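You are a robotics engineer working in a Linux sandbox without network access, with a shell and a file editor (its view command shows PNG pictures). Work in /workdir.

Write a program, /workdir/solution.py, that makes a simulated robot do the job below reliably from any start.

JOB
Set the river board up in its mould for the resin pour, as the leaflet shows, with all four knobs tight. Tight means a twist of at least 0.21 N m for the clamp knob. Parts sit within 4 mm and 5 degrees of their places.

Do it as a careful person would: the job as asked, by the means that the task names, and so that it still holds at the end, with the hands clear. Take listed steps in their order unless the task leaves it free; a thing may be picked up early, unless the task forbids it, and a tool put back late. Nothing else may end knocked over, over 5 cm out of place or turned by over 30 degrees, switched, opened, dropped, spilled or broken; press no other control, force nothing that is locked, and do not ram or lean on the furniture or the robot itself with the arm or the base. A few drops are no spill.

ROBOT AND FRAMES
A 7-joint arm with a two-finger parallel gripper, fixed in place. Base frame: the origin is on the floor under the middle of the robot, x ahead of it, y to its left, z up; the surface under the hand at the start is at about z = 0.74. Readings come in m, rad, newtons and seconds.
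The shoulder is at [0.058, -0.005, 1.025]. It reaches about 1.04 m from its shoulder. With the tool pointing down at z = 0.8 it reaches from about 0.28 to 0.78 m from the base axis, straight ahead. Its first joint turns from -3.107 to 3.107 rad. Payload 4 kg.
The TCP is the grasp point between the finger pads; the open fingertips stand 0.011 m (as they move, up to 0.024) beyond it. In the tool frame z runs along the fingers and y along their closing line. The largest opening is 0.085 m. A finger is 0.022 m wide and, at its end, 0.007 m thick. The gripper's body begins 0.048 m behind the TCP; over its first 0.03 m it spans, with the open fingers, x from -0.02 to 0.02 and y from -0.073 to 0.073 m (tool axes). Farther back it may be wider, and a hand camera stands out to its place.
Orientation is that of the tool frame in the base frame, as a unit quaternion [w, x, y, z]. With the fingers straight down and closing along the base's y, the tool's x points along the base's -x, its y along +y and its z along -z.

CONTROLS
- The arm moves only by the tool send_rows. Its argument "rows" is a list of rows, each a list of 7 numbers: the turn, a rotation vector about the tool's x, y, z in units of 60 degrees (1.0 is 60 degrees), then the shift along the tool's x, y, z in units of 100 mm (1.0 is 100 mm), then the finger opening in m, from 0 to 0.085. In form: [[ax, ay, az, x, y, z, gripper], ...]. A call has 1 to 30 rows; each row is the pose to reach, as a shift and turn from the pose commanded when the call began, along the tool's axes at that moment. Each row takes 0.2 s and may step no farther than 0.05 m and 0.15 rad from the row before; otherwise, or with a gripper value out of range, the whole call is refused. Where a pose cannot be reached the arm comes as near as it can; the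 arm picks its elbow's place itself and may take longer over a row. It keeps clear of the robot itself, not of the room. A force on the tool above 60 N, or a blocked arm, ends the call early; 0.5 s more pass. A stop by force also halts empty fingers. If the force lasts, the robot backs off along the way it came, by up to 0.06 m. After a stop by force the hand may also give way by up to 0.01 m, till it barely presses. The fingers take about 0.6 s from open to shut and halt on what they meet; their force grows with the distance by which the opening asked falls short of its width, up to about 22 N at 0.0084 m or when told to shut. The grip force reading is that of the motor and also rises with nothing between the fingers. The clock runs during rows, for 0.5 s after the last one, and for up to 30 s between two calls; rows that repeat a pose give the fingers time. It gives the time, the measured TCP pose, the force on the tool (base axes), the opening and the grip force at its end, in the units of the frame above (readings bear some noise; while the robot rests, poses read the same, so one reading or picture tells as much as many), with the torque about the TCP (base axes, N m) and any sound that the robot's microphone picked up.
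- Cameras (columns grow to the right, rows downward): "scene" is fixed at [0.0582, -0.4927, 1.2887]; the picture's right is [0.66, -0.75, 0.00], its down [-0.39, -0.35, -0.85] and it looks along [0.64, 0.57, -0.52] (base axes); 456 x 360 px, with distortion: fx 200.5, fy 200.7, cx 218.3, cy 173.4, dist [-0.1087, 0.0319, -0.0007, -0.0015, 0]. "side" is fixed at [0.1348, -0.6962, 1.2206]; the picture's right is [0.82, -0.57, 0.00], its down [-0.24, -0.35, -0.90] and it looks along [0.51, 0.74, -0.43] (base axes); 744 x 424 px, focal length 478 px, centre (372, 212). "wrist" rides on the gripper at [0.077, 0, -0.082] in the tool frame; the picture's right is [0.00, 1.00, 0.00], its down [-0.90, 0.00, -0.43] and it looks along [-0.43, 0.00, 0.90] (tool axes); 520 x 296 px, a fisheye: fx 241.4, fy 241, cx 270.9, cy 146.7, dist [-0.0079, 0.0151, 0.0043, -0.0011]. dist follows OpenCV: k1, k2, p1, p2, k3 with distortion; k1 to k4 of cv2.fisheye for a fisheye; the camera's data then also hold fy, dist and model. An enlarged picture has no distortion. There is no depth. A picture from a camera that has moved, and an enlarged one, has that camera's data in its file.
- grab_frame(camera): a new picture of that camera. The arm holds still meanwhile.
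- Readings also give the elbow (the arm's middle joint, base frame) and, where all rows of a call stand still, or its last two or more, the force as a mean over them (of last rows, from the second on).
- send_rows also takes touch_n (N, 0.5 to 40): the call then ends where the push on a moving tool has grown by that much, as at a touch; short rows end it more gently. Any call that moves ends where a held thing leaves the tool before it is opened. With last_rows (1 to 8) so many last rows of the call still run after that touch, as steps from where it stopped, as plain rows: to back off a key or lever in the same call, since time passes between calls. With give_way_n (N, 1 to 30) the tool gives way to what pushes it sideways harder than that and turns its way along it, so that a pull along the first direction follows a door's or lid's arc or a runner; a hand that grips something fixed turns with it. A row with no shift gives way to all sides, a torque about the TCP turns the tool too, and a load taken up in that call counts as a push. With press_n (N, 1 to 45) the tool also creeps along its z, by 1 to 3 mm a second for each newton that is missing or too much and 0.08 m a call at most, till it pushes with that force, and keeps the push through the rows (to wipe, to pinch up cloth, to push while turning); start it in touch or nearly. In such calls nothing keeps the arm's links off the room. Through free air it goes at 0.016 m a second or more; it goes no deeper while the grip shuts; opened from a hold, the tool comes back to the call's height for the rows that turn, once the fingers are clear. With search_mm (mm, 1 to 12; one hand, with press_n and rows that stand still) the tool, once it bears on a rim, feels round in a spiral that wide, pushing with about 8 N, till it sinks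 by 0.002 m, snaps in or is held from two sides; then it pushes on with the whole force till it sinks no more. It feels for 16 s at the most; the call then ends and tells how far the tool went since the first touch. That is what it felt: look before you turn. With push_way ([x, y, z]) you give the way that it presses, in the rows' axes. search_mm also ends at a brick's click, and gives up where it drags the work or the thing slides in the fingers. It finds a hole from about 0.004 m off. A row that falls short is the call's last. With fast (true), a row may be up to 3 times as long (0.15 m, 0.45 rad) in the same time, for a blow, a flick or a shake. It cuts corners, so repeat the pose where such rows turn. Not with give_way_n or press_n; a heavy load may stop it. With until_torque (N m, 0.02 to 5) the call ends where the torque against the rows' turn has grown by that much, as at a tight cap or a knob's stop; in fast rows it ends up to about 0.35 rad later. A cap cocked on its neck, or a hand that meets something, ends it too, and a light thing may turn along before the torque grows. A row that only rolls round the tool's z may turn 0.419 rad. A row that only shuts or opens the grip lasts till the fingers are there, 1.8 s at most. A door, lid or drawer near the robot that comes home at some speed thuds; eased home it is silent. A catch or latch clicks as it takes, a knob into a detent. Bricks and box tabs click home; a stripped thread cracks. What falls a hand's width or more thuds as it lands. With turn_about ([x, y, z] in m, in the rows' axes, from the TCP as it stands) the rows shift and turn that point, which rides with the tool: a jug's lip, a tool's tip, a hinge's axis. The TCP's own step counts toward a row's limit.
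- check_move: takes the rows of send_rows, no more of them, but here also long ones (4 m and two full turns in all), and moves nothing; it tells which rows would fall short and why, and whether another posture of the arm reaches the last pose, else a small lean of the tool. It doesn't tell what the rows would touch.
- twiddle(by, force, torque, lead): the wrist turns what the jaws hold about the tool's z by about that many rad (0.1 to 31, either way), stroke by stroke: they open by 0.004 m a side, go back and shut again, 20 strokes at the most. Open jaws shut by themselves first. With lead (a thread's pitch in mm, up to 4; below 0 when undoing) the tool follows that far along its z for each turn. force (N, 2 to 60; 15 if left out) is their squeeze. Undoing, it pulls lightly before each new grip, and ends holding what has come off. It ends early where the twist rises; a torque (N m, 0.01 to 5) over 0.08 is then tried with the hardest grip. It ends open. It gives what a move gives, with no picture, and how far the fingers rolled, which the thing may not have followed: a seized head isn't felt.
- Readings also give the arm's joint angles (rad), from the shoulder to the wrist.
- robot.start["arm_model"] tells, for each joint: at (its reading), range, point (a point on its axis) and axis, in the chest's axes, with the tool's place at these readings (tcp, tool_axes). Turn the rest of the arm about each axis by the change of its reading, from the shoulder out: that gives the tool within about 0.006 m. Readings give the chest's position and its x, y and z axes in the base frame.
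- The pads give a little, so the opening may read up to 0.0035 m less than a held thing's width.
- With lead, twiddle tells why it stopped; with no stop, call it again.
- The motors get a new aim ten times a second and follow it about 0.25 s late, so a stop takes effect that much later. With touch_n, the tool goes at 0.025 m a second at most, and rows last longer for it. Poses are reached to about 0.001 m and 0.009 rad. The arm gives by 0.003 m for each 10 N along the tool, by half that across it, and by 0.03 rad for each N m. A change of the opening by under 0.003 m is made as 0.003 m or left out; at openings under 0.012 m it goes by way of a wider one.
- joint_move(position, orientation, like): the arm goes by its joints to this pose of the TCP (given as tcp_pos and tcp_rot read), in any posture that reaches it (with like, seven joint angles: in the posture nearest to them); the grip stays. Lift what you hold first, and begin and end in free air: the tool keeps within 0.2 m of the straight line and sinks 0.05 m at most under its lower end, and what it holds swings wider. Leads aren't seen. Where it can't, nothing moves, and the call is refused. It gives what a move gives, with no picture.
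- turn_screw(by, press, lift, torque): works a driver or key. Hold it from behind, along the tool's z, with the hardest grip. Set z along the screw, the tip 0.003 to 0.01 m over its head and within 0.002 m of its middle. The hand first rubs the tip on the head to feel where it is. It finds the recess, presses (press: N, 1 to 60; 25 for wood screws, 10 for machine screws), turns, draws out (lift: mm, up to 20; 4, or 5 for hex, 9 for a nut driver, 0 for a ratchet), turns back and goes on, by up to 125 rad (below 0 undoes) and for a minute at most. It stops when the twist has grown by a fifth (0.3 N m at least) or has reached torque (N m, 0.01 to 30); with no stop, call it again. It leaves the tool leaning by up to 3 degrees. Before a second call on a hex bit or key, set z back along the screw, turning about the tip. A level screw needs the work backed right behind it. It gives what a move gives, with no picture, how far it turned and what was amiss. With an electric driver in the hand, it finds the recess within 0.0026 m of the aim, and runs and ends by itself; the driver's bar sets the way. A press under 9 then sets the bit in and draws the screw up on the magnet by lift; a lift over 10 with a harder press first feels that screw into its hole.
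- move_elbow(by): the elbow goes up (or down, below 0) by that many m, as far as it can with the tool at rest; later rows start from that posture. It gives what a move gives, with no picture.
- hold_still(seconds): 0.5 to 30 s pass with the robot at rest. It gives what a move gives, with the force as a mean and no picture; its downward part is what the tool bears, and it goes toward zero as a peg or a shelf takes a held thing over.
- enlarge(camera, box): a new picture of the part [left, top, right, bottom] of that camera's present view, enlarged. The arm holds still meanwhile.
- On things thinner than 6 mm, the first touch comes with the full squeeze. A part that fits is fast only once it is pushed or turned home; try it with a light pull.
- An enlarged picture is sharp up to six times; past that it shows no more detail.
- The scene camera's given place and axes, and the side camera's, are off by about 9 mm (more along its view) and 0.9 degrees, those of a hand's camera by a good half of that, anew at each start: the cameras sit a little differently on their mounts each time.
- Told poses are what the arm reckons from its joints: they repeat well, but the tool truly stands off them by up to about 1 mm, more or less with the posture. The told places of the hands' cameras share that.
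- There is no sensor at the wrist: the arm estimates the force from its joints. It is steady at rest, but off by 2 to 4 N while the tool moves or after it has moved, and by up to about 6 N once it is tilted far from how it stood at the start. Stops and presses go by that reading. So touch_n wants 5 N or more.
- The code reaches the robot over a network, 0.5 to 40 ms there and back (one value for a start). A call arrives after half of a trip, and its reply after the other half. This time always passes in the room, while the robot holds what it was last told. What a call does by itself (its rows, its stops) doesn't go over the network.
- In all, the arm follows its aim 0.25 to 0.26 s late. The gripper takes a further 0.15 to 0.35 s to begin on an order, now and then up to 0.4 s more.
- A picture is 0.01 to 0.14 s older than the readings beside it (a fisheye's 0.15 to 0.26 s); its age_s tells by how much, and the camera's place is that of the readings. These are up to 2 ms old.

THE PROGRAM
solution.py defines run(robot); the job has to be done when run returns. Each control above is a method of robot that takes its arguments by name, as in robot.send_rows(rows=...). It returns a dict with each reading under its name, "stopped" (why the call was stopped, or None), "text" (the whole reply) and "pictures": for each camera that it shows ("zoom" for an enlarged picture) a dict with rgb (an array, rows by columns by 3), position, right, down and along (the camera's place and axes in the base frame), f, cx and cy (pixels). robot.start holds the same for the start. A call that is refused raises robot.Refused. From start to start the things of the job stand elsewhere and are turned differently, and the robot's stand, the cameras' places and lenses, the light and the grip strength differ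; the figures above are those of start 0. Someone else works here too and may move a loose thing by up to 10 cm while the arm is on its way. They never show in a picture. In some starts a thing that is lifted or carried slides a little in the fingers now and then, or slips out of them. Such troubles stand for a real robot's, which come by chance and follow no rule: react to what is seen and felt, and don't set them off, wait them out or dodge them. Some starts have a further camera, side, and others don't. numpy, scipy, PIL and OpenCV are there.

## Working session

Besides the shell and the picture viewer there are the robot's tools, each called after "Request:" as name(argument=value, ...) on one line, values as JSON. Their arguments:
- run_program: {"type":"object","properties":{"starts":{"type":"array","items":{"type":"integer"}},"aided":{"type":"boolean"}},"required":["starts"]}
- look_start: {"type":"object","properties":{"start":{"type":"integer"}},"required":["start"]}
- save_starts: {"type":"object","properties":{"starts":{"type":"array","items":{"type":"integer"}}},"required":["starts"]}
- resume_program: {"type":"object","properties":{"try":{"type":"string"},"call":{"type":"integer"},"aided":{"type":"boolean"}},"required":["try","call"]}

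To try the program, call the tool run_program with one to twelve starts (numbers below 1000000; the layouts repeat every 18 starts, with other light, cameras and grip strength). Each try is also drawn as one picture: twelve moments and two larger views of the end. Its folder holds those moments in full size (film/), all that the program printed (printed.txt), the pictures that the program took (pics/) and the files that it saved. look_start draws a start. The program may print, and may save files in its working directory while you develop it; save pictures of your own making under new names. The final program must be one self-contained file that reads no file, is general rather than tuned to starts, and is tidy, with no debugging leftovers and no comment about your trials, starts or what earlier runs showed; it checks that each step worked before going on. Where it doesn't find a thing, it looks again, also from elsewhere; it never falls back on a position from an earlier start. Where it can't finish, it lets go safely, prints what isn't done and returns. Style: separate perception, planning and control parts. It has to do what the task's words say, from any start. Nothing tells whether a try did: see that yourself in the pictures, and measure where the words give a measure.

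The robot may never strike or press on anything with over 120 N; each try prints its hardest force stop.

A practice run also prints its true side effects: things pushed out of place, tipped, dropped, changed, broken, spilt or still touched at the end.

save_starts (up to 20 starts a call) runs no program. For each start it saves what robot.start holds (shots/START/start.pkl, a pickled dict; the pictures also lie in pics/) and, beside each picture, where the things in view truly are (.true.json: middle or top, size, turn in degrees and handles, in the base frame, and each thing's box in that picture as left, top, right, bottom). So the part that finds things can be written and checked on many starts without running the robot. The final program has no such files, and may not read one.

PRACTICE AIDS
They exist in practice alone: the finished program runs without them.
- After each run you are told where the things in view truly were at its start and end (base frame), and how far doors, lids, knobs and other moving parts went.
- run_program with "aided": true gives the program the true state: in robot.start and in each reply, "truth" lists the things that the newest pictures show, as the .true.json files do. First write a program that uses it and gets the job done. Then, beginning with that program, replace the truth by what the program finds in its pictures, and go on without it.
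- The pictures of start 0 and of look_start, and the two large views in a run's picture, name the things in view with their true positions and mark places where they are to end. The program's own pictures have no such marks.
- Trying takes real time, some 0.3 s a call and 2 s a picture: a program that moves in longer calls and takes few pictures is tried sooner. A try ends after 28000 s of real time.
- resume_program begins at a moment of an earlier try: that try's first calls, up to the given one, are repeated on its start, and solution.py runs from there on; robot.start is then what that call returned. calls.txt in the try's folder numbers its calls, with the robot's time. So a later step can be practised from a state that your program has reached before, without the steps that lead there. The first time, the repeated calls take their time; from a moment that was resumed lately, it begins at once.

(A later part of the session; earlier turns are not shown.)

Request:
run_program(starts=[3,4,7,8,9,12,15,17], aided=true)

```text
start 3: the program ran to its end; ended at 118 s after 56 calls; force stops 0; side effects: none; picture: runs/016_start3/film.png
truly, at the start (base frame, m): mould base middle [0.564, 0.131, 0.785], turned -88.0 degrees; long mould wall middle [0.5, 0.562, 0.768], turned 0.0 degrees; short mould wall middle [0.58, -0.188, 0.768], turned -90.0 degrees; hold-down bar middle [0.56, -0.078, 0.756], turned -90.0 degrees; long mould wall middle [0.5, 0.513, 0.768], turned 0.0 degrees; short mould wall middle [0.58, -0.243, 0.768], turned -90.0 degrees; hold-down bar middle [0.56, -0.133, 0.756], turned -90.0 degrees; dark wood slab middle [0.5, 0.452, 0.758], turned 0.0 degrees; pale wood slab middle [0.5, 0.357, 0.758], turned 0.0 degrees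; bow-tie key middle [0.388, 0.013, 0.755], turned 111.0 degrees; bow-tie key middle [0.389, -0.133, 0.763], turned -90.0 degrees; bow-tie key middle [0.338, -0.179, 0.763], turned 89.0 degrees; pressure pad middle [0.675, -0.294, 0.754], turned 30.0 degrees; pressure pad middle [0.585, -0.302, 0.758], turned -90.0 degrees; pressure pad middle [0.502, -0.348, 0.752], turned -2.0 degrees; pressure pad middle [0.624, -0.306, 0.758], turned -74.0 degrees
truly, at the end (base frame, m): mould base middle [0.564, 0.131, 0.785], turned -88.0 degrees; long mould wall middle [0.643, 0.134, 0.78], turned 92.0 degrees; short mould wall middle [0.58, -0.188, 0.768], turned -90.0 degrees; hold-down bar middle [0.56, -0.078, 0.756], turned -90.0 degrees; long mould wall middle [0.5, 0.513, 0.768], turned 0.0 degrees; short mould wall middle [0.58, -0.243, 0.768], turned -90.0 degrees; hold-down bar middle [0.56, -0.133, 0.756], turned -90.0 degrees; dark wood slab middle [0.5, 0.452, 0.758], turned 0.0 degrees; pale wood slab middle [0.5, 0.357, 0.758], turned 0.0 degrees; bow-tie key middle [0.388, 0.013, 0.755], turned 111.0 degrees; bow-tie key middle [0.389, -0.133, 0.763], turned -90.0 degrees; bow-tie key middle [0.338, -0.179, 0.763], turned 89.0 degrees; pressure pad middle [0.675, -0.294, 0.754], turned 30.0 degrees; pressure pad middle [0.585, -0.302, 0.758], turned -90.0 degrees; pressure pad middle [0.502, -0.348, 0.752], turned -2.0 degrees; pressure pad middle [0.624, -0.306, 0.758], turned -74.0 degrees
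l(self.complete(slot) for slot in itertools.chain(*STEPS.values()))
        ~~~~~~~~~~~~~^^^^^^
  File "solution.py", line 1788, in complete
    self.fill(slot)
    ~~~~~~~~~^^^^^^
  File "solution.py", line 1849, in g
    try: r = f(self, *a, **k)
             ~^^^^^^^^^^^^^^^
  File "solution.py", line 1753, in fill
    part = scene.find_at(slot, views, scene.goal(slot))
  File "solution.py", line 1849, in g
    try: r = f(self, *a, **k)
             ~^^^^^^^^^^^^^^^
  File "solution.py", line 958, in find_at
    return fits[fits[1].quality > fits[0].quality + 0.05]
           ~~~~^^^^^^^^^^^^^^^^^^^^^^^^^^^^^^^^^^^^^^^^^^
TypeError: list indices must be integers or slices, not numpy.bool

placed 0 clock 118 real 253 cpu 46

start 4: the program ran to its end; ended at 114 s after 56 calls; force stops 0; side effects: none; picture: runs/016_start4/film.png
truly, at the start (base frame, m): mould base middle [0.53, 0.18, 0.785], turned -90.0 degrees; long mould wall middle [0.513, 0.611, 0.768], turned -2.0 degrees; short mould wall middle [0.58, -0.138, 0.768], turned -90.0 degrees; hold-down bar middle [0.56, -0.028, 0.756], turned -90.0 degrees; long mould wall middle [0.511, 0.562, 0.768], turned -2.0 degrees; short mould wall middle [0.58, -0.193, 0.768], turned -90.0 degrees; hold-down bar middle [0.56, -0.083, 0.756], turned -90.0 degrees; dark wood slab middle [0.509, 0.501, 0.758], turned -2.0 degrees; pale wood slab middle [0.506, 0.406, 0.758], turned -2.0 degrees; bow-tie key middle [0.384, 0.023, 0.76], turned 3.0 degrees; bow-tie key middle [0.389, -0.083, 0.763], turned -90.0 degrees; bow-tie key middle [0.389, -0.138, 0.763], turned -90.0 degrees; pressure pad middle [0.643, -0.231, 0.758], turned 46.0 degrees; pressure pad middle [0.585, -0.252, 0.758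], turned -90.0 degrees; pressure pad middle [0.53, -0.252, 0.758], turned -90.0 degrees; pressure pad middle [0.475, -0.252, 0.758], turned -90.0 degrees
truly, at the end (base frame, m): mould base middle [0.53, 0.18, 0.785], turned -90.0 degrees; long mould wall middle [0.609, 0.18, 0.78], turned 90.0 degrees; short mould wall middle [0.58, -0.138, 0.768], turned -90.0 degrees; hold-down bar middle [0.56, -0.028, 0.756], turned -90.0 degrees; long mould wall middle [0.511, 0.562, 0.768], turned -2.0 degrees; short mould wall middle [0.58, -0.193, 0.768], turned -90.0 degrees; hold-down bar middle [0.56, -0.083, 0.756], turned -90.0 degrees; dark wood slab middle [0.509, 0.501, 0.758], turned -2.0 degrees; pale wood slab middle [0.506, 0.406, 0.758], turned -2.0 degrees; bow-tie key middle [0.384, 0.023, 0.76], turned 3.0 degrees; bow-tie key middle [0.389, -0.083, 0.763], turned -90.0 degrees; bow-tie key middle [0.389, -0.138, 0.763], turned -90.0 degrees; pressure pad middle [0.643, -0.231, 0.758], turned 46.0 degrees; pressure pad middle [0.585, -0.252, 0.758], turned -90.0 degrees; pressure pad middle [0.53, -0.252, 0.758], turned -90.0 degrees; pressure pad middle [0.475, -0.252, 0.758], turned -90.0 degrees
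l(self.complete(slot) for slot in itertools.chain(*STEPS.values()))
        ~~~~~~~~~~~~~^^^^^^
  File "solution.py", line 1788, in complete
    self.fill(slot)
    ~~~~~~~~~^^^^^^
  File "solution.py", line 1849, in g
    try: r = f(self, *a, **k)
             ~^^^^^^^^^^^^^^^
  File "solution.py", line 1753, in fill
    part = scene.find_at(slot, views, scene.goal(slot))
  File "solution.py", line 1849, in g
    try: r = f(self, *a, **k)
             ~^^^^^^^^^^^^^^^
  File "solution.py", line 958, in find_at
    return fits[fits[1].quality > fits[0].quality + 0.05]
           ~~~~^^^^^^^^^^^^^^^^^^^^^^^^^^^^^^^^^^^^^^^^^^
TypeError: list indices must be integers or slices, not numpy.bool

placed 0 clock 114 real 247 cpu 54

start 7: the program ran to its end; ended at 114 s after 56 calls; force stops 0; side effects: none; picture: runs/016_start7/film.png
truly, at the start (base frame, m): mould base middle [0.492, 0.084, 0.785], turned -91.0 degrees; long mould wall middle [0.45, 0.512, 0.768], turned 0.0 degrees; short mould wall middle [0.591, -0.261, 0.768], turned -92.0 degrees; hold-down bar middle [0.503, -0.126, 0.756], turned -91.0 degrees; long mould wall middle [0.45, 0.463, 0.768], turned 0.0 degrees; short mould wall middle [0.521, -0.291, 0.768], turned -91.0 degrees; hold-down bar middle [0.502, -0.181, 0.756], turned -91.0 degrees; dark wood slab middle [0.45, 0.402, 0.758], turned 0.0 degrees; pale wood slab middle [0.45, 0.307, 0.758], turned 0.0 degrees; bow-tie key middle [0.305, -0.095, 0.762], turned 140.0 degrees; bow-tie key middle [0.331, -0.179, 0.763], turned -91.0 degrees; bow-tie key middle [0.383, -0.227, 0.763], turned 101.0 degrees; pressure pad middle [0.58, -0.35, 0.758], turned -91.0 degrees; pressure pad middle [0.525, -0.35, 0.758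], turned -91.0 degrees; pressure pad middle [0.47, -0.349, 0.758], turned -91.0 degrees; pressure pad middle [0.411, -0.367, 0.758], turned 153.0 degrees
truly, at the end (base frame, m): mould base middle [0.492, 0.084, 0.785], turned -91.0 degrees; long mould wall middle [0.571, 0.083, 0.78], turned 89.0 degrees; short mould wall middle [0.591, -0.261, 0.768], turned -92.0 degrees; hold-down bar middle [0.503, -0.126, 0.756], turned -91.0 degrees; long mould wall middle [0.45, 0.463, 0.768], turned 0.0 degrees; short mould wall middle [0.521, -0.291, 0.768], turned -91.0 degrees; hold-down bar middle [0.502, -0.181, 0.756], turned -91.0 degrees; dark wood slab middle [0.45, 0.402, 0.758], turned 0.0 degrees; pale wood slab middle [0.45, 0.307, 0.758], turned 0.0 degrees; bow-tie key middle [0.305, -0.095, 0.762], turned 140.0 degrees; bow-tie key middle [0.331, -0.179, 0.763], turned -91.0 degrees; bow-tie key middle [0.383, -0.227, 0.763], turned 101.0 degrees; pressure pad middle [0.58, -0.35, 0.758], turned -91.0 degrees; pressure pad middle [0.525, -0.35, 0.758], turned -91.0 degrees; pressure pad middle [0.47, -0.349, 0.758], turned -91.0 degrees; pressure pad middle [0.411, -0.367, 0.758], turned 153.0 degrees
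l(self.complete(slot) for slot in itertools.chain(*STEPS.values()))
        ~~~~~~~~~~~~~^^^^^^
  File "solution.py", line 1788, in complete
    self.fill(slot)
    ~~~~~~~~~^^^^^^
  File "solution.py", line 1849, in g
    try: r = f(self, *a, **k)
             ~^^^^^^^^^^^^^^^
  File "solution.py", line 1753, in fill
    part = scene.find_at(slot, views, scene.goal(slot))
  File "solution.py", line 1849, in g
    try: r = f(self, *a, **k)
             ~^^^^^^^^^^^^^^^
  File "solution.py", line 958, in find_at
    return fits[fits[1].quality > fits[0].quality + 0.05]
           ~~~~^^^^^^^^^^^^^^^^^^^^^^^^^^^^^^^^^^^^^^^^^^
TypeError: list indices must be integers or slices, not numpy.bool

placed 0 clock 114 real 249 cpu 46

start 8: the program ran to its end; ended at 116 s after 57 calls; force stops 0; side effects: none; picture: runs/016_start8/film.png
truly, at the start (base frame, m): mould base middle [0.58, 0.18, 0.785], turned -90.0 degrees; long mould wall middle [0.554, 0.607, 0.768], turned -2.0 degrees; short mould wall middle [0.63, -0.138, 0.768], turned -90.0 degrees; hold-down bar middle [0.61, -0.028, 0.756], turned -90.0 degrees; long mould wall middle [0.553, 0.558, 0.768], turned -2.0 degrees; short mould wall middle [0.63, -0.193, 0.768], turned -90.0 degrees; hold-down bar middle [0.61, -0.083, 0.756], turned -90.0 degrees; dark wood slab middle [0.551, 0.497, 0.758], turned -2.0 degrees; pale wood slab middle [0.548, 0.402, 0.758], turned -2.0 degrees; bow-tie key middle [0.398, 0.054, 0.755], turned -67.0 degrees; bow-tie key middle [0.439, -0.083, 0.763], turned -90.0 degrees; bow-tie key middle [0.468, -0.172, 0.763], turned 179.0 degrees; pressure pad middle [0.683, -0.245, 0.758], turned -65.0 degrees; pressure pad middle [0.477, -0.301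, 0.752], turned 2.0 degrees; pressure pad middle [0.618, -0.245, 0.758], turned -9.0 degrees; pressure pad middle [0.521, -0.299, 0.752], turned 180.0 degrees
truly, at the end (base frame, m): mould base middle [0.58, 0.18, 0.785], turned -90.0 degrees; long mould wall middle [0.659, 0.18, 0.78], turned 90.0 degrees; short mould wall middle [0.63, -0.138, 0.768], turned -90.0 degrees; hold-down bar middle [0.61, -0.028, 0.756], turned -90.0 degrees; long mould wall middle [0.553, 0.558, 0.768], turned -2.0 degrees; short mould wall middle [0.63, -0.193, 0.768], turned -90.0 degrees; hold-down bar middle [0.61, -0.083, 0.756], turned -90.0 degrees; dark wood slab middle [0.551, 0.497, 0.758], turned -2.0 degrees; pale wood slab middle [0.548, 0.402, 0.758], turned -2.0 degrees; bow-tie key middle [0.398, 0.054, 0.755], turned -67.0 degrees; bow-tie key middle [0.439, -0.083, 0.763], turned -90.0 degrees; bow-tie key middle [0.468, -0.172, 0.763], turned 179.0 degrees; pressure pad middle [0.683, -0.245, 0.758], turned -65.0 degrees; pressure pad middle [0.477, -0.301, 0.752], turned 2.0 degrees; pressure pad middle [0.618, -0.245, 0.758], turned -9.0 degrees; pressure pad middle [0.521, -0.299, 0.752], turned 180.0 degrees
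l(self.complete(slot) for slot in itertools.chain(*STEPS.values()))
        ~~~~~~~~~~~~~^^^^^^
  File "solution.py", line 1788, in complete
    self.fill(slot)
    ~~~~~~~~~^^^^^^
  File "solution.py", line 1849, in g
    try: r = f(self, *a, **k)
             ~^^^^^^^^^^^^^^^
  File "solution.py", line 1753, in fill
    part = scene.find_at(slot, views, scene.goal(slot))
  File "solution.py", line 1849, in g
    try: r = f(self, *a, **k)
             ~^^^^^^^^^^^^^^^
  File "solution.py", line 958, in find_at
    return fits[fits[1].quality > fits[0].quality + 0.05]
           ~~~~^^^^^^^^^^^^^^^^^^^^^^^^^^^^^^^^^^^^^^^^^^
TypeError: list indices must be integers or slices, not numpy.bool

placed 0 clock 116 real 240 cpu 44

start 9: the program ran to its end; ended at 130 s after 60 calls; force stops 0; side effects: none; picture: runs/016_start9/film.png
truly, at the start (base frame, m): mould base middle [0.613, 0.232, 0.785], turned -88.0 degrees; long mould wall middle [0.55, 0.662, 0.768], turned 0.0 degrees; short mould wall middle [0.63, -0.088, 0.768], turned -90.0 degrees; hold-down bar middle [0.61, 0.022, 0.756], turned -90.0 degrees; long mould wall middle [0.526, 0.616, 0.768], turned -178.0 degrees; short mould wall middle [0.63, -0.143, 0.768], turned -90.0 degrees; hold-down bar middle [0.61, -0.033, 0.756], turned -90.0 degrees; dark wood slab middle [0.55, 0.552, 0.758], turned 0.0 degrees; pale wood slab middle [0.55, 0.457, 0.758], turned 0.0 degrees; bow-tie key middle [0.393, 0.069, 0.76], turned 30.0 degrees; bow-tie key middle [0.4, -0.028, 0.763], turned -93.0 degrees; bow-tie key middle [0.439, -0.088, 0.763], turned -90.0 degrees; pressure pad middle [0.726, -0.186, 0.754], turned -110.0 degrees; pressure pad middle [0.635, -0.202, 0.758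], turned -90.0 degrees; pressure pad middle [0.58, -0.202, 0.758], turned -90.0 degrees; pressure pad middle [0.525, -0.202, 0.758], turned -90.0 degrees
truly, at the end (base frame, m): mould base middle [0.613, 0.232, 0.785], turned -88.0 degrees; long mould wall middle [0.691, 0.235, 0.78], turned 92.0 degrees; short mould wall middle [0.63, -0.088, 0.768], turned -90.0 degrees; hold-down bar middle [0.61, 0.022, 0.756], turned -90.0 degrees; long mould wall middle [0.526, 0.616, 0.768], turned -178.0 degrees; short mould wall middle [0.63, -0.143, 0.768], turned -90.0 degrees; hold-down bar middle [0.61, -0.033, 0.756], turned -90.0 degrees; dark wood slab middle [0.55, 0.552, 0.758], turned 0.0 degrees; pale wood slab middle [0.55, 0.457, 0.758], turned 0.0 degrees; bow-tie key middle [0.393, 0.069, 0.76], turned 30.0 degrees; bow-tie key middle [0.4, -0.028, 0.763], turned -93.0 degrees; bow-tie key middle [0.439, -0.088, 0.763], turned -90.0 degrees; pressure pad middle [0.726, -0.186, 0.754], turned -110.0 degrees; pressure pad middle [0.635, -0.202, 0.758], turned -90.0 degrees; pressure pad middle [0.58, -0.202, 0.758], turned -90.0 degrees; pressure pad middle [0.525, -0.202, 0.758], turned -90.0 degrees
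l(self.complete(slot) for slot in itertools.chain(*STEPS.values()))
        ~~~~~~~~~~~~~^^^^^^
  File "solution.py", line 1788, in complete
    self.fill(slot)
    ~~~~~~~~~^^^^^^
  File "solution.py", line 1849, in g
    try: r = f(self, *a, **k)
             ~^^^^^^^^^^^^^^^
  File "solution.py", line 1753, in fill
    part = scene.find_at(slot, views, scene.goal(slot))
  File "solution.py", line 1849, in g
    try: r = f(self, *a, **k)
             ~^^^^^^^^^^^^^^^
  File "solution.py", line 958, in find_at
    return fits[fits[1].quality > fits[0].quality + 0.05]
           ~~~~^^^^^^^^^^^^^^^^^^^^^^^^^^^^^^^^^^^^^^^^^^
TypeError: list indices must be integers or slices, not numpy.bool

placed 0 clock 130 real 264 cpu 51

start 12: the program ran to its end; ended at 120 s after 57 calls; force stops 0; side effects: none; picture: runs/016_start12/film.png
truly, at the start (base frame, m): mould base middle [0.497, 0.081, 0.785], turned -92.0 degrees; long mould wall middle [0.441, 0.512, 0.768], turned -2.0 degrees; short mould wall middle [0.722, -0.211, 0.76], turned 9.0 degrees; hold-down bar middle [0.51, -0.128, 0.756], turned -90.0 degrees; long mould wall middle [0.439, 0.463, 0.768], turned -2.0 degrees; short mould wall middle [0.53, -0.293, 0.768], turned -90.0 degrees; hold-down bar middle [0.51, -0.183, 0.756], turned -90.0 degrees; dark wood slab middle [0.437, 0.402, 0.758], turned -2.0 degrees; pale wood slab middle [0.416, 0.316, 0.758], turned 2.0 degrees; bow-tie key middle [0.296, -0.086, 0.76], turned 146.0 degrees; bow-tie key middle [0.339, -0.183, 0.763], turned -90.0 degrees; bow-tie key middle [0.376, -0.227, 0.763], turned -86.0 degrees; pressure pad middle [0.59, -0.352, 0.758], turned -90.0 degrees; pressure pad middle [0.535, -0.352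, 0.758], turned -90.0 degrees; pressure pad middle [0.476, -0.334, 0.758], turned -87.0 degrees; pressure pad middle [0.26, -0.372, 0.752], turned -90.0 degrees
truly, at the end (base frame, m): mould base middle [0.497, 0.081, 0.785], turned -92.0 degrees; long mould wall middle [0.576, 0.078, 0.78], turned 88.0 degrees; short mould wall middle [0.722, -0.211, 0.76], turned 9.0 degrees; hold-down bar middle [0.51, -0.128, 0.756], turned -90.0 degrees; long mould wall middle [0.439, 0.463, 0.768], turned -2.0 degrees; short mould wall middle [0.53, -0.293, 0.768], turned -90.0 degrees; hold-down bar middle [0.51, -0.183, 0.756], turned -90.0 degrees; dark wood slab middle [0.437, 0.402, 0.758], turned -2.0 degrees; pale wood slab middle [0.416, 0.316, 0.758], turned 2.0 degrees; bow-tie key middle [0.296, -0.086, 0.76], turned 146.0 degrees; bow-tie key middle [0.339, -0.183, 0.763], turned -90.0 degrees; bow-tie key middle [0.376, -0.227, 0.763], turned -86.0 degrees; pressure pad middle [0.59, -0.352, 0.758], turned -90.0 degrees; pressure pad middle [0.535, -0.352, 0.758], turned -90.0 degrees; pressure pad middle [0.476, -0.334, 0.758], turned -87.0 degrees; pressure pad middle [0.26, -0.372, 0.752], turned -90.0 degrees
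l(self.complete(slot) for slot in itertools.chain(*STEPS.values()))
        ~~~~~~~~~~~~~^^^^^^
  File "solution.py", line 1788, in complete
    self.fill(slot)
    ~~~~~~~~~^^^^^^
  File "solution.py", line 1849, in g
    try: r = f(self, *a, **k)
             ~^^^^^^^^^^^^^^^
  File "solution.py", line 1753, in fill
    part = scene.find_at(slot, views, scene.goal(slot))
  File "solution.py", line 1849, in g
    try: r = f(self, *a, **k)
             ~^^^^^^^^^^^^^^^
  File "solution.py", line 958, in find_at
    return fits[fits[1].quality > fits[0].quality + 0.05]
           ~~~~^^^^^^^^^^^^^^^^^^^^^^^^^^^^^^^^^^^^^^^^^^
TypeError: list indices must be integers or slices, not numpy.bool

placed 0 clock 120 real 242 cpu 46

start 15: the program ran to its end; ended at 117 s after 57 calls; force stops 0; side effects: none; picture: runs/016_start15/film.png
truly, at the start (base frame, m): mould base middle [0.532, 0.077, 0.785], turned -91.0 degrees; long mould wall middle [0.59, 0.514, 0.768], turned -11.0 degrees; short mould wall middle [0.619, -0.259, 0.768], turned 76.0 degrees; hold-down bar middle [0.56, -0.137, 0.756], turned -91.0 degrees; long mould wall middle [0.504, 0.473, 0.768], turned -5.0 degrees; short mould wall middle [0.576, -0.302, 0.768], turned -91.0 degrees; hold-down bar middle [0.559, -0.192, 0.756], turned -91.0 degrees; dark wood slab middle [0.499, 0.412, 0.758], turned -5.0 degrees; pale wood slab middle [0.505, 0.317, 0.758], turned -4.0 degrees; bow-tie key middle [0.355, -0.057, 0.755], turned -101.0 degrees; bow-tie key middle [0.388, -0.188, 0.763], turned -91.0 degrees; bow-tie key middle [0.386, -0.243, 0.763], turned -91.0 degrees; pressure pad middle [0.628, -0.342, 0.758], turned -168.0 degrees; pressure pad middle [0.579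, -0.362, 0.758], turned -91.0 degrees; pressure pad middle [0.537, -0.346, 0.758], turned -126.0 degrees; pressure pad middle [0.47, -0.328, 0.758], turned -136.0 degrees
truly, at the end (base frame, m): mould base middle [0.532, 0.077, 0.785], turned -91.0 degrees; long mould wall middle [0.59, 0.514, 0.768], turned -11.0 degrees; short mould wall middle [0.619, -0.259, 0.768], turned 76.0 degrees; hold-down bar middle [0.56, -0.137, 0.756], turned -91.0 degrees; long mould wall middle [0.611, 0.076, 0.78], turned 89.0 degrees; short mould wall middle [0.576, -0.302, 0.768], turned -91.0 degrees; hold-down bar middle [0.559, -0.192, 0.756], turned -91.0 degrees; dark wood slab middle [0.499, 0.412, 0.758], turned -5.0 degrees; pale wood slab middle [0.505, 0.317, 0.758], turned -4.0 degrees; bow-tie key middle [0.355, -0.057, 0.755], turned -101.0 degrees; bow-tie key middle [0.388, -0.188, 0.763], turned -91.0 degrees; bow-tie key middle [0.386, -0.243, 0.763], turned -91.0 degrees; pressure pad middle [0.628, -0.342, 0.758], turned -168.0 degrees; pressure pad middle [0.579, -0.362, 0.758], turned -91.0 degrees; pressure pad middle [0.537, -0.346, 0.758], turned -126.0 degrees; pressure pad middle [0.47, -0.328, 0.758], turned -136.0 degrees
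l(self.complete(slot) for slot in itertools.chain(*STEPS.values()))
        ~~~~~~~~~~~~~^^^^^^
  File "solution.py", line 1788, in complete
    self.fill(slot)
    ~~~~~~~~~^^^^^^
  File "solution.py", line 1849, in g
    try: r = f(self, *a, **k)
             ~^^^^^^^^^^^^^^^
  File "solution.py", line 1753, in fill
    part = scene.find_at(slot, views, scene.goal(slot))
  File "solution.py", line 1849, in g
    try: r = f(self, *a, **k)
             ~^^^^^^^^^^^^^^^
  File "solution.py", line 958, in find_at
    return fits[fits[1].quality > fits[0].quality + 0.05]
           ~~~~^^^^^^^^^^^^^^^^^^^^^^^^^^^^^^^^^^^^^^^^^^
TypeError: list indices must be integers or slices, not numpy.bool

placed 0 clock 117 real 248 cpu 45

start 17: the program ran to its end; ended at 117 s after 56 calls; force stops 0; side effects: none; picture: runs/016_start17/film.png
truly, at the start (base frame, m): mould base middle [0.53, 0.03, 0.785], turned -90.0 degrees; long mould wall middle [0.558, 0.483, 0.768], turned -177.0 degrees; short mould wall middle [0.769, -0.257, 0.76], turned -158.0 degrees; hold-down bar middle [0.56, -0.178, 0.756], turned -90.0 degrees; long mould wall middle [0.495, 0.425, 0.768], turned 3.0 degrees; short mould wall middle [0.565, -0.302, 0.768], turned -117.0 degrees; hold-down bar middle [0.56, -0.233, 0.756], turned -90.0 degrees; dark wood slab middle [0.498, 0.364, 0.758], turned 3.0 degrees; pale wood slab middle [0.502, 0.269, 0.758], turned 3.0 degrees; bow-tie key middle [0.35, -0.105, 0.755], turned -113.0 degrees; bow-tie key middle [0.389, -0.233, 0.763], turned -90.0 degrees; bow-tie key middle [0.389, -0.288, 0.763], turned -90.0 degrees; pressure pad middle [0.593, -0.435, 0.754], turned 144.0 degrees; pressure pad middle [0.48, -0.436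, 0.754], turned 59.0 degrees; pressure pad middle [0.53, -0.402, 0.758], turned -90.0 degrees; pressure pad middle [0.479, -0.38, 0.758], turned -149.0 degrees
truly, at the end (base frame, m): mould base middle [0.53, 0.03, 0.785], turned -90.0 degrees; long mould wall middle [0.558, 0.483, 0.768], turned -177.0 degrees; short mould wall middle [0.769, -0.257, 0.76], turned -158.0 degrees; hold-down bar middle [0.56, -0.178, 0.756], turned -90.0 degrees; long mould wall middle [0.609, 0.03, 0.78], turned 90.0 degrees; short mould wall middle [0.565, -0.302, 0.768], turned -117.0 degrees; hold-down bar middle [0.56, -0.233, 0.756], turned -90.0 degrees; dark wood slab middle [0.498, 0.364, 0.758], turned 3.0 degrees; pale wood slab middle [0.502, 0.269, 0.758], turned 3.0 degrees; bow-tie key middle [0.35, -0.105, 0.755], turned -113.0 degrees; bow-tie key middle [0.389, -0.233, 0.763], turned -90.0 degrees; bow-tie key middle [0.389, -0.288, 0.763], turned -90.0 degrees; pressure pad middle [0.593, -0.435, 0.754], turned 144.0 degrees; pressure pad middle [0.48, -0.436, 0.754], turned 59.0 degrees; pressure pad middle [0.53, -0.402, 0.758], turned -90.0 degrees; pressure pad middle [0.479, -0.38, 0.758], turned -149.0 degrees
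l(self.complete(slot) for slot in itertools.chain(*STEPS.values()))
        ~~~~~~~~~~~~~^^^^^^
  File "solution.py", line 1788, in complete
    self.fill(slot)
    ~~~~~~~~~^^^^^^
  File "solution.py", line 1849, in g
    try: r = f(self, *a, **k)
             ~^^^^^^^^^^^^^^^
  File "solution.py", line 1753, in fill
    part = scene.find_at(slot, views, scene.goal(slot))
  File "solution.py", line 1849, in g
    try: r = f(self, *a, **k)
             ~^^^^^^^^^^^^^^^
  File "solution.py", line 958, in find_at
    return fits[fits[1].quality > fits[0].quality + 0.05]
           ~~~~^^^^^^^^^^^^^^^^^^^^^^^^^^^^^^^^^^^^^^^^^^
TypeError: list indices must be integers or slices, not numpy.bool

placed 0 clock 116 real 238 cpu 41
```

```bash
cd /workdir && ls && wc -l src/*.py && cat src/4_sight.py
```

```text
dev
pics
runs
shots
solution.py
src
start0
tmp
  255 src/1_geometry.py
  136 src/2_models.py
  186 src/3_vision.py
  399 src/4_sight.py
  335 src/5_planning.py
  347 src/6_control.py
  162 src/7_job.py
 1820 total


PLAUSIBLE, DOUBTFUL, GOOD = 0.35, 0.45, 0.6      # qualities of a match
TABLE_HEIGHT = 0.74
WORK_AREA = ((0.12, -0.65), (0.98, 0.92))


@dataclass(eq=False)
class Thing(Body):
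    """A body of some kind, with the quality (0 to 1) of the match that gave its pose."""
    kind: Kind
    quality: float = 0
    seen: float = 0              # how much of its outline the views showed
    setbacks: int = 0            # how often it couldn't be taken

    def overlaps(self, other, depth=4 * MM):
        if np.linalg.norm(self.position - other.position) > self.shape.radius + other.shape.radius:
            return False
        middles = carry(self.pose, self.shape.face_points - depth * self.shape.face_normals)
        return (other.distance(middles, 0) < 0).mean() > 0.1


def distinct(found, others, least=PLAUSIBLE):
    """The finds of at least that quality that overlap neither a better one nor one of the others, best first."""
    chosen = []
    for thing in sorted(found, key=lambda thing: -thing.quality):
        if thing.quality > least and not any(thing.overlaps(other) for other in others + chosen):
            chosen.append(thing)
    return chosen


def resting(kind, up, support):
    """The pose at x = y = 0 of a thing that lies on a level support with that direction up."""
    frame = align(up, Z)
    frame[2, 3] = support - carry(frame, kind.shape.corners)[:, 2].min()
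    return frame


class Plan:
    """How a resting thing looks from straight above, at the height that holds most of its outline."""

    def __init__(self, kind, up):
        shape, frame = kind.shape, resting(kind, up, 0)
        facing = shape.edge_faces @ up > 0.02
        drawn = (facing[:, 0] != facing[:, 1]) | (shape.is_mark & facing[:, 0])
        points, ways = carry(frame, shape.edge_points[drawn]), shape.edge_ways[drawn] @ frame[:3, :3].T
        heights = np.sort(points[:, 2])
        crowd = (np.abs(heights - heights[:, None]) < 4 * MM).sum(1)
        self.level = heights[np.argmax(crowd > 0.9 * crowd.max())]
        near = (np.abs(points[:, 2] - self.level) < 16 * MM) & (np.abs(ways[:, 2]) < 0.7)
        self.edges = points[near] @ (1, 1j, 0)
        self.slants = np.exp(2j * np.angle(ways[near] @ (1, 1j, 0)))
        faces = carry(frame, shape.face_points[shape.face_normals @ up > 0.3])
        self.inside = faces[np.abs(faces[:, 2] - self.level) < 16 * MM] @ (1, 1j, 0)
        around = np.concatenate([self.edges + side * 6 * MM * np.sqrt(-self.slants) for side in (1, -1)])
        self.outside = around[np.abs(around[:, None] - faces @ (1, 1j, 0)).min(1) > 5.5 * MM]
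        self.cell = max(2 * MM, shape.radius / 55)
        repeats = any(np.allclose(turn[:3, :3] @ up, up) and np.trace(turn) < 0.01 for turn in kind.same)
        span = np.pi if repeats or kind is LONG_WALL else 2 * np.pi
        count = 1 if kind.is_round and abs(up[2]) > 0.9 else int(span * shape.radius / (2 * self.cell)) + 1
        self.yaws = np.arange(count) * span / count

    def spectra(self, yaw, size):
        """The Fourier transforms of its edge and colour masks when it is turned by yaw."""
        masks = np.zeros((3, *size), np.float32)
        slants = self.slants * np.exp(2j * yaw) / len(self.edges)
        for layer, points, values in ((0, self.edges, slants.real), (1, self.edges, slants.imag),
                                      (2, self.inside, 0.8 / len(self.inside)),
                                      (2, self.outside, -0.3 / len(self.outside))):
            cells = -points * np.exp(1j * yaw) / self.cell
            np.add.at(masks[layer], (np.round(cells.real).astype(int), np.round(cells.imag).astype(int)), values)
        return fft.rfft2(masks)


class Sight:
    """Finds things in views and measures their poses in the robot's base frame."""

    def __init__(self, table):
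        self.mount = TOLD_MOUNT
        self.table = table
        self.top = np.float32([(0, -1), (1.2, -1), (1.2, 1), (0, 1)])      # the outline of the table's top
        self.plans = {}

    def camera(self, view):
        return view.tool @ self.mount

    def sighting(self, view, body, others):
        """The view, the body's shape, and what may hide the body, in the camera's frame."""
        back, eye = inverse(self.camera(view)), self.camera(view)[:3, 3]
        way, length = unit(body.position - eye), np.linalg.norm(body.position - eye)
        hiders = [part.moved(inverse(self.mount)) for part in gripper(view.opening)]
        for other in others:
            nearest = eye + way * np.clip((other.position - eye) @ way, 0, length)
            if other is not body and np.linalg.norm(other.position - nearest) < other.shape.radius + body.shape.radius:
                hiders.append(other.moved(back))
        return view, body.shape, hiders

    def outline(self, view, body, others):
        return Outline(view, body.moved(inverse(self.camera(view))), self.sighting(view, body, others)[2], 2)

    def best_views(self, body, views, others, count=1):
        """The views that show the body best."""
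        worth = [self.outline(view, body, others).share ** 2 / np.linalg.norm(body.position - self.camera(view)[:3, 3])
                 for view in views]
        return [views[i] for i in np.argsort(worth)[::-1][:count] if worth[i] > 0]

    def colour_match(self, view, thing, hiders):
        shape, body = thing.shape, thing.moved(inverse(self.camera(view)))
        rays = unit(inverse(body.pose)[:3, 3] - shape.face_points)
        points = carry(body.pose, shape.face_points[(rays * shape.face_normals).sum(1) > 0.3])
        points = points[::len(points) // 150 + 1]
        points = points[in_sight(view, points, hiders)]
        if not len(points):
            return 0
        return likeness(sample(view.image, view.project(points)[None])[0], shape.colour).mean()

    def refine(self, kind, guess, views, others, doubt, axes=np.eye(3)):
        """Fits a thing to the views. doubt: how far off the guess may be, along and about the axes."""
        body = Body(kind.shape, guess)
        sightings = [self.sighting(view, body, others) for view in views]
        backs = [inverse(self.camera(view)) for view in views]
        scale = max(view.focal / np.linalg.norm(carry(back, body.position)) for view, back in zip(views, backs))
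        span = np.clip(2 * scale * np.hypot(max(doubt[:3]), 0.5 * max(doubt[3:]) * kind.shape.radius), 3, 40)
        step, outlines = match_edges(sightings, lambda x: [back @ nudge(guess, x, axes) for back in backs], doubt, span)
        thing = Thing(kind.shape, nudge(guess, step, axes), kind)
        shares = np.array([outline.share for outline in outlines])
        thing.seen = shares.sum()
        edges = shares @ [outline.score() for outline in outlines] / max(thing.seen, 0.2)
        colour = self.colour_match(views[shares.argmax()], thing, sightings[shares.argmax()][2])
        thing.quality = edges * min(1, 0.3 + 1.4 * colour)
        return thing

    def levels_under(self, body, others):
        """The heights of the table and of the other things' tops beneath a body, the likeliest first."""
        points = np.vstack([body.cloud()[::7], np.tile(body.position, (len(body.shape.cloud) // 7, 1))])
        heights = np.full(len(points), self.table)
        for other in others:
            top = other.position[2] if other.kind is BASE else other.corners()[:, 2].max()
            if other.kind is not LEAFLET:
                over = other.distance(points * (1, 1, 0) + (0, 0, top - MM), 0) < 0
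                heights[over] = np.maximum(heights[over], top)
        levels, counts = np.unique(heights.round(3), return_counts=True)
        return levels[np.argsort(-counts)[:2]]

    def settle(self, kind, guess, views, others, off=4 * MM, thorough=False):
        """Fits a thing that lies about near the guess. It counts as level unless a tilt fits clearly better."""
        def best_of(starts, doubt, own_axes=False):
            return max((self.refine(kind, start, views, others, doubt, start[:3, :3] if own_axes else np.eye(3))
                        for start in starts), key=lambda thing: thing.quality)

        up = max(kind.rests + (X, -X), key=lambda rest: guess[2, :3] @ rest) if kind in KIT else kind.rests[0]
        if kind.is_round and abs(guess[2, 2]) < 0.7:
            up = unit(guess[2, :3] * (1, 1, 0))
        level = align(guess[:3, :3] @ up, Z) @ pose(guess[:3, :3])
        height = resting(kind, up, 0)[2, 3]
        supports = self.levels_under(Body(kind.shape, guess), others) if kind in KIT else [guess[2, 3] - height]
        starts = [shift((*guess[:2, 3], support + height)) @ level @ turn for support in supports
                  for turn in ((np.eye(4), HALF_TURN["z"]) if kind is LONG_WALL else (np.eye(4),))]
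        swing = 0.2 if kind.is_round else 1.5 * off / kind.shape.radius
        flat = best_of(starts, (off, off, 0.5 * MM if kind in KIT else off, 0.002, 0.002, swing))
        if kind not in KIT or (len(supports) == 1 and flat.quality > GOOD and not thorough):
            return flat
        starts = [flat.pose, guess]
        if kind.is_round:
            tilts = ((25, 60), (55, 45), (90, 30), (120, 60)) if thorough else ((25, 90),)
            starts += [spin(tilt * DEG * spin(way * DEG * Z)[:3, 0], flat.position)
                       for tilt, step in tilts for way in range(0, 360, step)]
        elif thorough and flat.quality < GOOD:
            starts += [flat.pose @ spin(roll * DEG * X) for roll in (-25, -12, 12, 25)]
            starts += [shift(0.01 * Z) @ flat.pose @ spin(side * 0.015 / kind.shape.radius * Y) for side in (-1, 1)]
        pitch = 0.2 if kind.is_round else 5 * MM / kind.shape.radius
        tilted = best_of(starts, (off, off, off, 0.2 if kind.is_round else 0.1, pitch, pitch), own_axes=True)
        return tilted if tilted.quality > flat.quality + 0.08 else flat

    def ground_map(self, views, grid, colour):
        """Edge directions and the likeness of a colour at the points of a level grid."""
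        total, weight = np.zeros((3, *grid.shape[:2]), np.float32), np.full(grid.shape[:2], 1e-9, np.float32)
        for view in views:
            points = carry(inverse(self.camera(view)), grid).astype(np.float32)
            pixels = view.project(points)
            fingers = np.zeros(view.image.shape[:2], np.float32)
            for part in gripper(view.opening):
                hull = cv2.convexHull(view.project(carry(inverse(self.mount), part.corners())).astype(np.int32))
                cv2.fillConvexPoly(fingers, hull, 1)
            seen = ndimage.binary_erosion(view.shows(points) & (sample(fingers, pixels) == 0), iterations=2)
            image = sample(view.image, pixels)
            dy, dx = (cv2.Scharr(image, cv2.CV_32F, *order) / 32 for order in ((1, 0), (0, 1)))
            across = np.stack([(dy ** 2 - dx ** 2).sum(2), -2 * (dx * dy).sum(2)])
            power = np.hypot(*across) + 1e-6
            strength = clarity(np.sqrt(power) / (cv2.blur(image.mean(2), (3, 3)) + 20) / 2)
            trust = seen / (points ** 2).sum(2) ** 2
            total += trust * np.concatenate([across / power * strength, likeness(image, colour)[None]])
            weight += trust
        return total / weight

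    def find_top(self, views):
        """Takes the largest stretch of wood at the table's height for the table's top."""
        xs, ys = np.arange(0, 1.2, 0.005), np.arange(-1, 1, 0.005)
        grid = np.stack(np.broadcast_arrays(xs[:, None], ys, self.table), -1)
        wood = ndimage.binary_opening(self.ground_map(views, grid, "pale")[2] > 0.3, iterations=2)
        labels, _ = ndimage.label(ndimage.binary_dilation(wood, iterations=10))
        if wood.sum() > 4000:
            largest = wood & (labels == np.bincount(labels[wood]).argmax())
            self.top = cv2.convexHull(grid[largest][:, :2].astype(np.float32))[:, 0]

    def candidates(self, kind, up, views, area, support, count):
        """The poses within an area (low and high corner) where the thing's plan matches best."""
        plan = self.plans.get((kind, tuple(up))) or self.plans.setdefault((kind, tuple(up)), Plan(kind, up))
        low = np.array(area[0]) - kind.shape.radius
        size = [fft.next_fast_len(int(n), True) for n in (np.array(area[1]) + kind.shape.radius - low) / plan.cell]
        xs, ys = (start + np.arange(n) * plan.cell for start, n in zip(low, size))
        grid = np.stack(np.broadcast_arrays(xs[:, None], ys, support + plan.level), -1)
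        ground = fft.rfft2(self.ground_map(views, grid, kind.shape.colour).astype(np.float32))
        best, yaws = np.zeros(size), np.zeros(size)
        for yaw in plan.yaws:
            match = fft.irfft2((ground * plan.spectra(yaw, size)).sum(0), size)
            yaws[match > best] = yaw
            best = np.maximum(best, match)
        peaks = [(i, j) for i, j in np.argwhere((best == ndimage.maximum_filter(best, 9)) & (best > 0.4))
                 if cv2.pointPolygonTest(self.top, (xs[i], ys[j]), True) > -0.015]
        return [shift((xs[i], ys[j], 0)) @ spin(yaws[i, j] * Z) @ resting(kind, up, support)
                for i, j in sorted(peaks, key=lambda peak: -best[peak])[:count]]

    def search(self, kind, views, area, others, count, supports=(4 * MM,), shunned=()):
        """Up to count things of a kind, apart from the others and from the shunned finds, best first."""
        found, chosen = [], []
        for support, up in itertools.product(supports, kind.rests):
            for guess in self.candidates(kind, up, views, area, self.table + support, 2 * kind.count + 3):
                body = Thing(kind.shape, guess, kind)
                known = [thing for thing in others + found if thing.kind in KIT and thing.quality > GOOD]
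                seeing = self.best_views(body, views, others, 1 if self.mount is TOLD_MOUNT else 3)
                if seeing and not any(body.overlaps(other) for other in known):
                    found.append(self.settle(kind, guess, seeing, others))
            chosen = distinct(found, [*others, *shunned])
            if sum(thing.quality > GOOD for thing in chosen) >= count:
                break
        return chosen[:count]

    def search_fixture(self, kinds, count, support, views, others):
        """Large things on the table that come in these kinds. Their edges are faint or partly
        covered, so a poor match will do."""
        found = []
        for guess in self.candidates(kinds[0], kinds[0].rests[0], views, WORK_AREA, self.table + support, count + 3):
            seeing = self.best_views(Body(kinds[0].shape, guess), views, others, 4)
            for kind, off in itertools.product(kinds if seeing else (), (4 * MM, 12 * MM)):
                rough = self.refine(kind, guess, seeing, others, (off, off, 1e-6, 1e-6, 1e-6, 4 * off))
                found.append(self.refine(kind, rough.pose, seeing, others, (3 * MM, 3 * MM, 1e-6, 1e-6, 1e-6, 0.01)))
        return distinct(found, others, PLAUSIBLE / 2)[:count]

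    def calibrate(self, base, base_view, finger_view):
        """Measures where the camera sits on the hand, from the fingers and from the level base."""
        pads, backs = gripper(finger_view.opening)[:2], gripper(finger_view.opening)[2:]

        def finger_sightings():
            return [(finger_view, pad.shape, [part.moved(inverse(self.mount)) for part in backs]) for pad in pads]

        def finger_poses(step):
            return [inverse(nudge(self.mount, step)) @ pad.pose for pad in pads]

        def all_poses(step):
            return finger_poses(step[:6]) + [inverse(base_view.tool @ nudge(self.mount, step[:6]))
                                             @ nudge(base.pose, step[6:])]

        for off, span in ((6 * MM, 45), (3 * MM, 12)):
            self.mount = nudge(self.mount, match_edges(finger_sightings(), finger_poses, [off] * 3 + [0.004] * 3, span)[0])
        base = self.refine(BASE, base.pose, [base_view], [], [6 * MM] * 3 + [0.012, 0.012, 0.02])
        base.pose = levelled(base.pose)
        for span in (10, 3):
            doubt = [2 * MM] * 3 + [0.01] * 3 + [4 * MM] * 3 + [1e-6, 1e-6, 0.01]
            step, outlines = match_edges(finger_sightings() + [self.sighting(base_view, base, [])], all_poses, doubt, span)
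            self.mount, base.pose = nudge(self.mount, step[:6]), nudge(base.pose, step[6:])
        self.table = base.corners()[:, 2].min()
        base.quality = min(outline.score() for outline in outlines)
        return base

    def in_hand(self, held, view):
        """Fits a held thing (tool frame), which may have slid or swung between the pads."""
        def fit(slide, swing, doubt):
            grip = shift(fingertip(view.opening) * Z - 8 * MM * Z)
            guess = view.tool @ shift(slide) @ grip @ spin(swing * DEG * Y) @ inverse(grip) @ held.pose
            return self.refine(held.kind, guess, [view], [], doubt, view.tool[:3, :3])

        def merit(thing):
            return thing.quality - np.dot(apart(thing.pose, view.tool @ held.pose), (8, 0.3))

        best = fit((0, 0, 0), 0, (0.4 * MM, 0.5 * MM, 0.7 * MM, 0.003, 0.004, 0.012))
        if best.quality < 0.8:
            fits = [fit(np.array(slide) * MM, swing, (2 * MM, 0.7 * MM, 3 * MM, 0.005, 0.04, 0.012))
                    for swing in (0, 7, -7, 15, -15, 25, -25) for slide in ((0, 0, 0), (0, 0, 7), (8, 0, 3), (-8, 0, 3))]
            best = max([best] + [thing for thing in fits if merit(thing) > best.quality + 0.08], key=merit)
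        return Thing(held.shape, inverse(view.tool) @ best.pose, held.kind, best.quality)


class Scene:
    """What is known of the things on the table. The mould's base is fixed; rejected holds the finds
    that turned out to be false or of no use, so that a search doesn't bring them up again."""

    def __init__(self):
        self.sight = Sight(TABLE_HEIGHT)
        self.base = None
        self.fixtures, self.loose, self.rejected, self.placed = [], [], [], {}

    def things(self, without=None):
        every = [self.base, *self.fixtures, *self.loose, *self.placed.values()]
        return [thing for thing in every if thing is not None and thing is not without]

    def missing(self, kind):
        return kind.count - sum(thing.kind is kind for thing in self.things())

    def reject(self, thing):
        if thing in self.loose:
            self.loose.remove(thing)
        self.rejected.append(thing)

    def search_fixtures(self, views):
        """Finds the table's top, the base, the leaflet and the trays."""
        self.sight.find_top(views)
        self.fixtures = []
        if self.base is None:
            self.base = next(iter(self.sight.search(BASE, views, WORK_AREA, [], 1, (0,))), None)
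        for kinds, count, support in (([LEAFLET], 1, 4 * MM), (TRAYS, 2, 0)):
            self.fixtures += self.sight.search_fixture(kinds, count, support, views, self.things())

    def search_parts(self, views, area=WORK_AREA, kinds=KIT, supports=(4 * MM,)):
        """Finds the parts that aren't accounted for."""
        for kind in kinds:
            if self.missing(kind) > 0:
                shunned = [thing for thing in self.rejected if thing.kind is kind]
                self.loose += self.sight.search(kind, views, area, self.things(), self.missing(kind), supports, shunned)

    def search_near(self, position, kind, views):
        """Looks for a part that was moved or dropped, also on top of other things."""
        area = (position[:2] - 0.18, position[:2] + 0.18)
        self.search_parts(views, area, [kind], np.array([4, 22, 42, 60]) * MM)

    def review(self, views, wanted=None):
        """Measures the wanted part anew and checks that the other loose parts in view are where they were."""
        gone = []
        for thing in list(self.loose):
            others = self.things(thing)
            outlines = [self.sight.outline(view, thing, others) for view in views]
            best = max(outlines, key=lambda outline: outline.share)
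            if thing is wanted or (best.share > 0.5 and best.score() < GOOD):
                found = self.sight.settle(thing.kind, thing.pose, views, others, thorough=thing is wanted)
                thing.pose, thing.quality = found.pose, found.quality
                if thing.quality < DOUBTFUL:
                    self.loose.remove(thing)
                    gone.append(thing)
        for thing in gone:
            self.search_near(thing.position, thing.kind, views)

    def measure_guides(self, slot, view, held):
        """Measures anew what will guide a part into its slot: other parts, or the base with its studs."""
        for thing in [self.placed[guide] for guide in self.guides(slot)] or [self.base]:
            doubt = (0.7 * MM, 0.7 * MM, 0.1 * MM, 1e-6, 1e-6, 0.003)
            found = self.sight.refine(thing.kind, thing.pose, [view], [*self.things(thing), held], doubt)
            if found.quality > DOUBTFUL:
                thing.pose = found.pose

    def guides(self, slot):
        """The filled slot that guides each end of a part."""
        options = [other for other in self.placed if other.kind in slot.guides]
        return [min(options, key=lambda other: Body(other.kind.shape, other.pose).distance(end[None], 1)[0])
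                for end in ends_of(slot)] if options else []

    def goal(self, slot):
        """Where a part belongs, going by the base and by the parts that guide its ends."""
        goal, guides = self.base.pose @ slot.pose, self.guides(slot)
        if not guides:
            return goal
        first, last = (carry(self.placed[guide].pose @ inverse(guide.pose), end) * (1, 1, 0)
                       for guide, end in zip(guides, ends_of(slot)))
        return pose(align(goal[:3, 0], unit(last - first))[:3, :3] @ goal[:3, :3], (first + last) / 2 + goal[2, 3] * Z)

    def find_at(self, slot, views, guess):
        """The best match of a slot's part close to a guess."""
        others = self.things(self.placed.get(slot))
        tilt = MM / slot.kind.shape.radius
        fits = [self.sight.refine(slot.kind, guess, views, others, (off, off, off / 2, tilt / 2, tilt / 2, 10 * off))
                for off in (1.5 * MM, 4 * MM)]
        return fits[fits[1].quality > fits[0].quality + 0.05]

    def claim(self, slot, thing):
        """Records a part as placed if it sits in the slot."""
        place = self.base.pose @ slot.pose
        like = min((thing.pose @ turn for turn in slot.kind.same), key=lambda like: apart(like, place)[1])
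        off, turned = apart(like, place)
        if slot.kind.is_round:
            turned = np.arccos(min(like[2, 2], 1))
        if thing.quality < PLAUSIBLE or off > 3 * MM or turned > 4 * DEG:
            return False
        if thing in self.loose:
            self.loose.remove(thing)
        self.placed[slot] = Thing(thing.shape, levelled(shift((place - like)[2, 3] * Z) @ like), slot.kind, thing.quality)
        return True


def ends_of(slot):
    return carry(slot.pose, np.outer((-0.5, 0.5), X) * slot.kind.shape.size[0])
```

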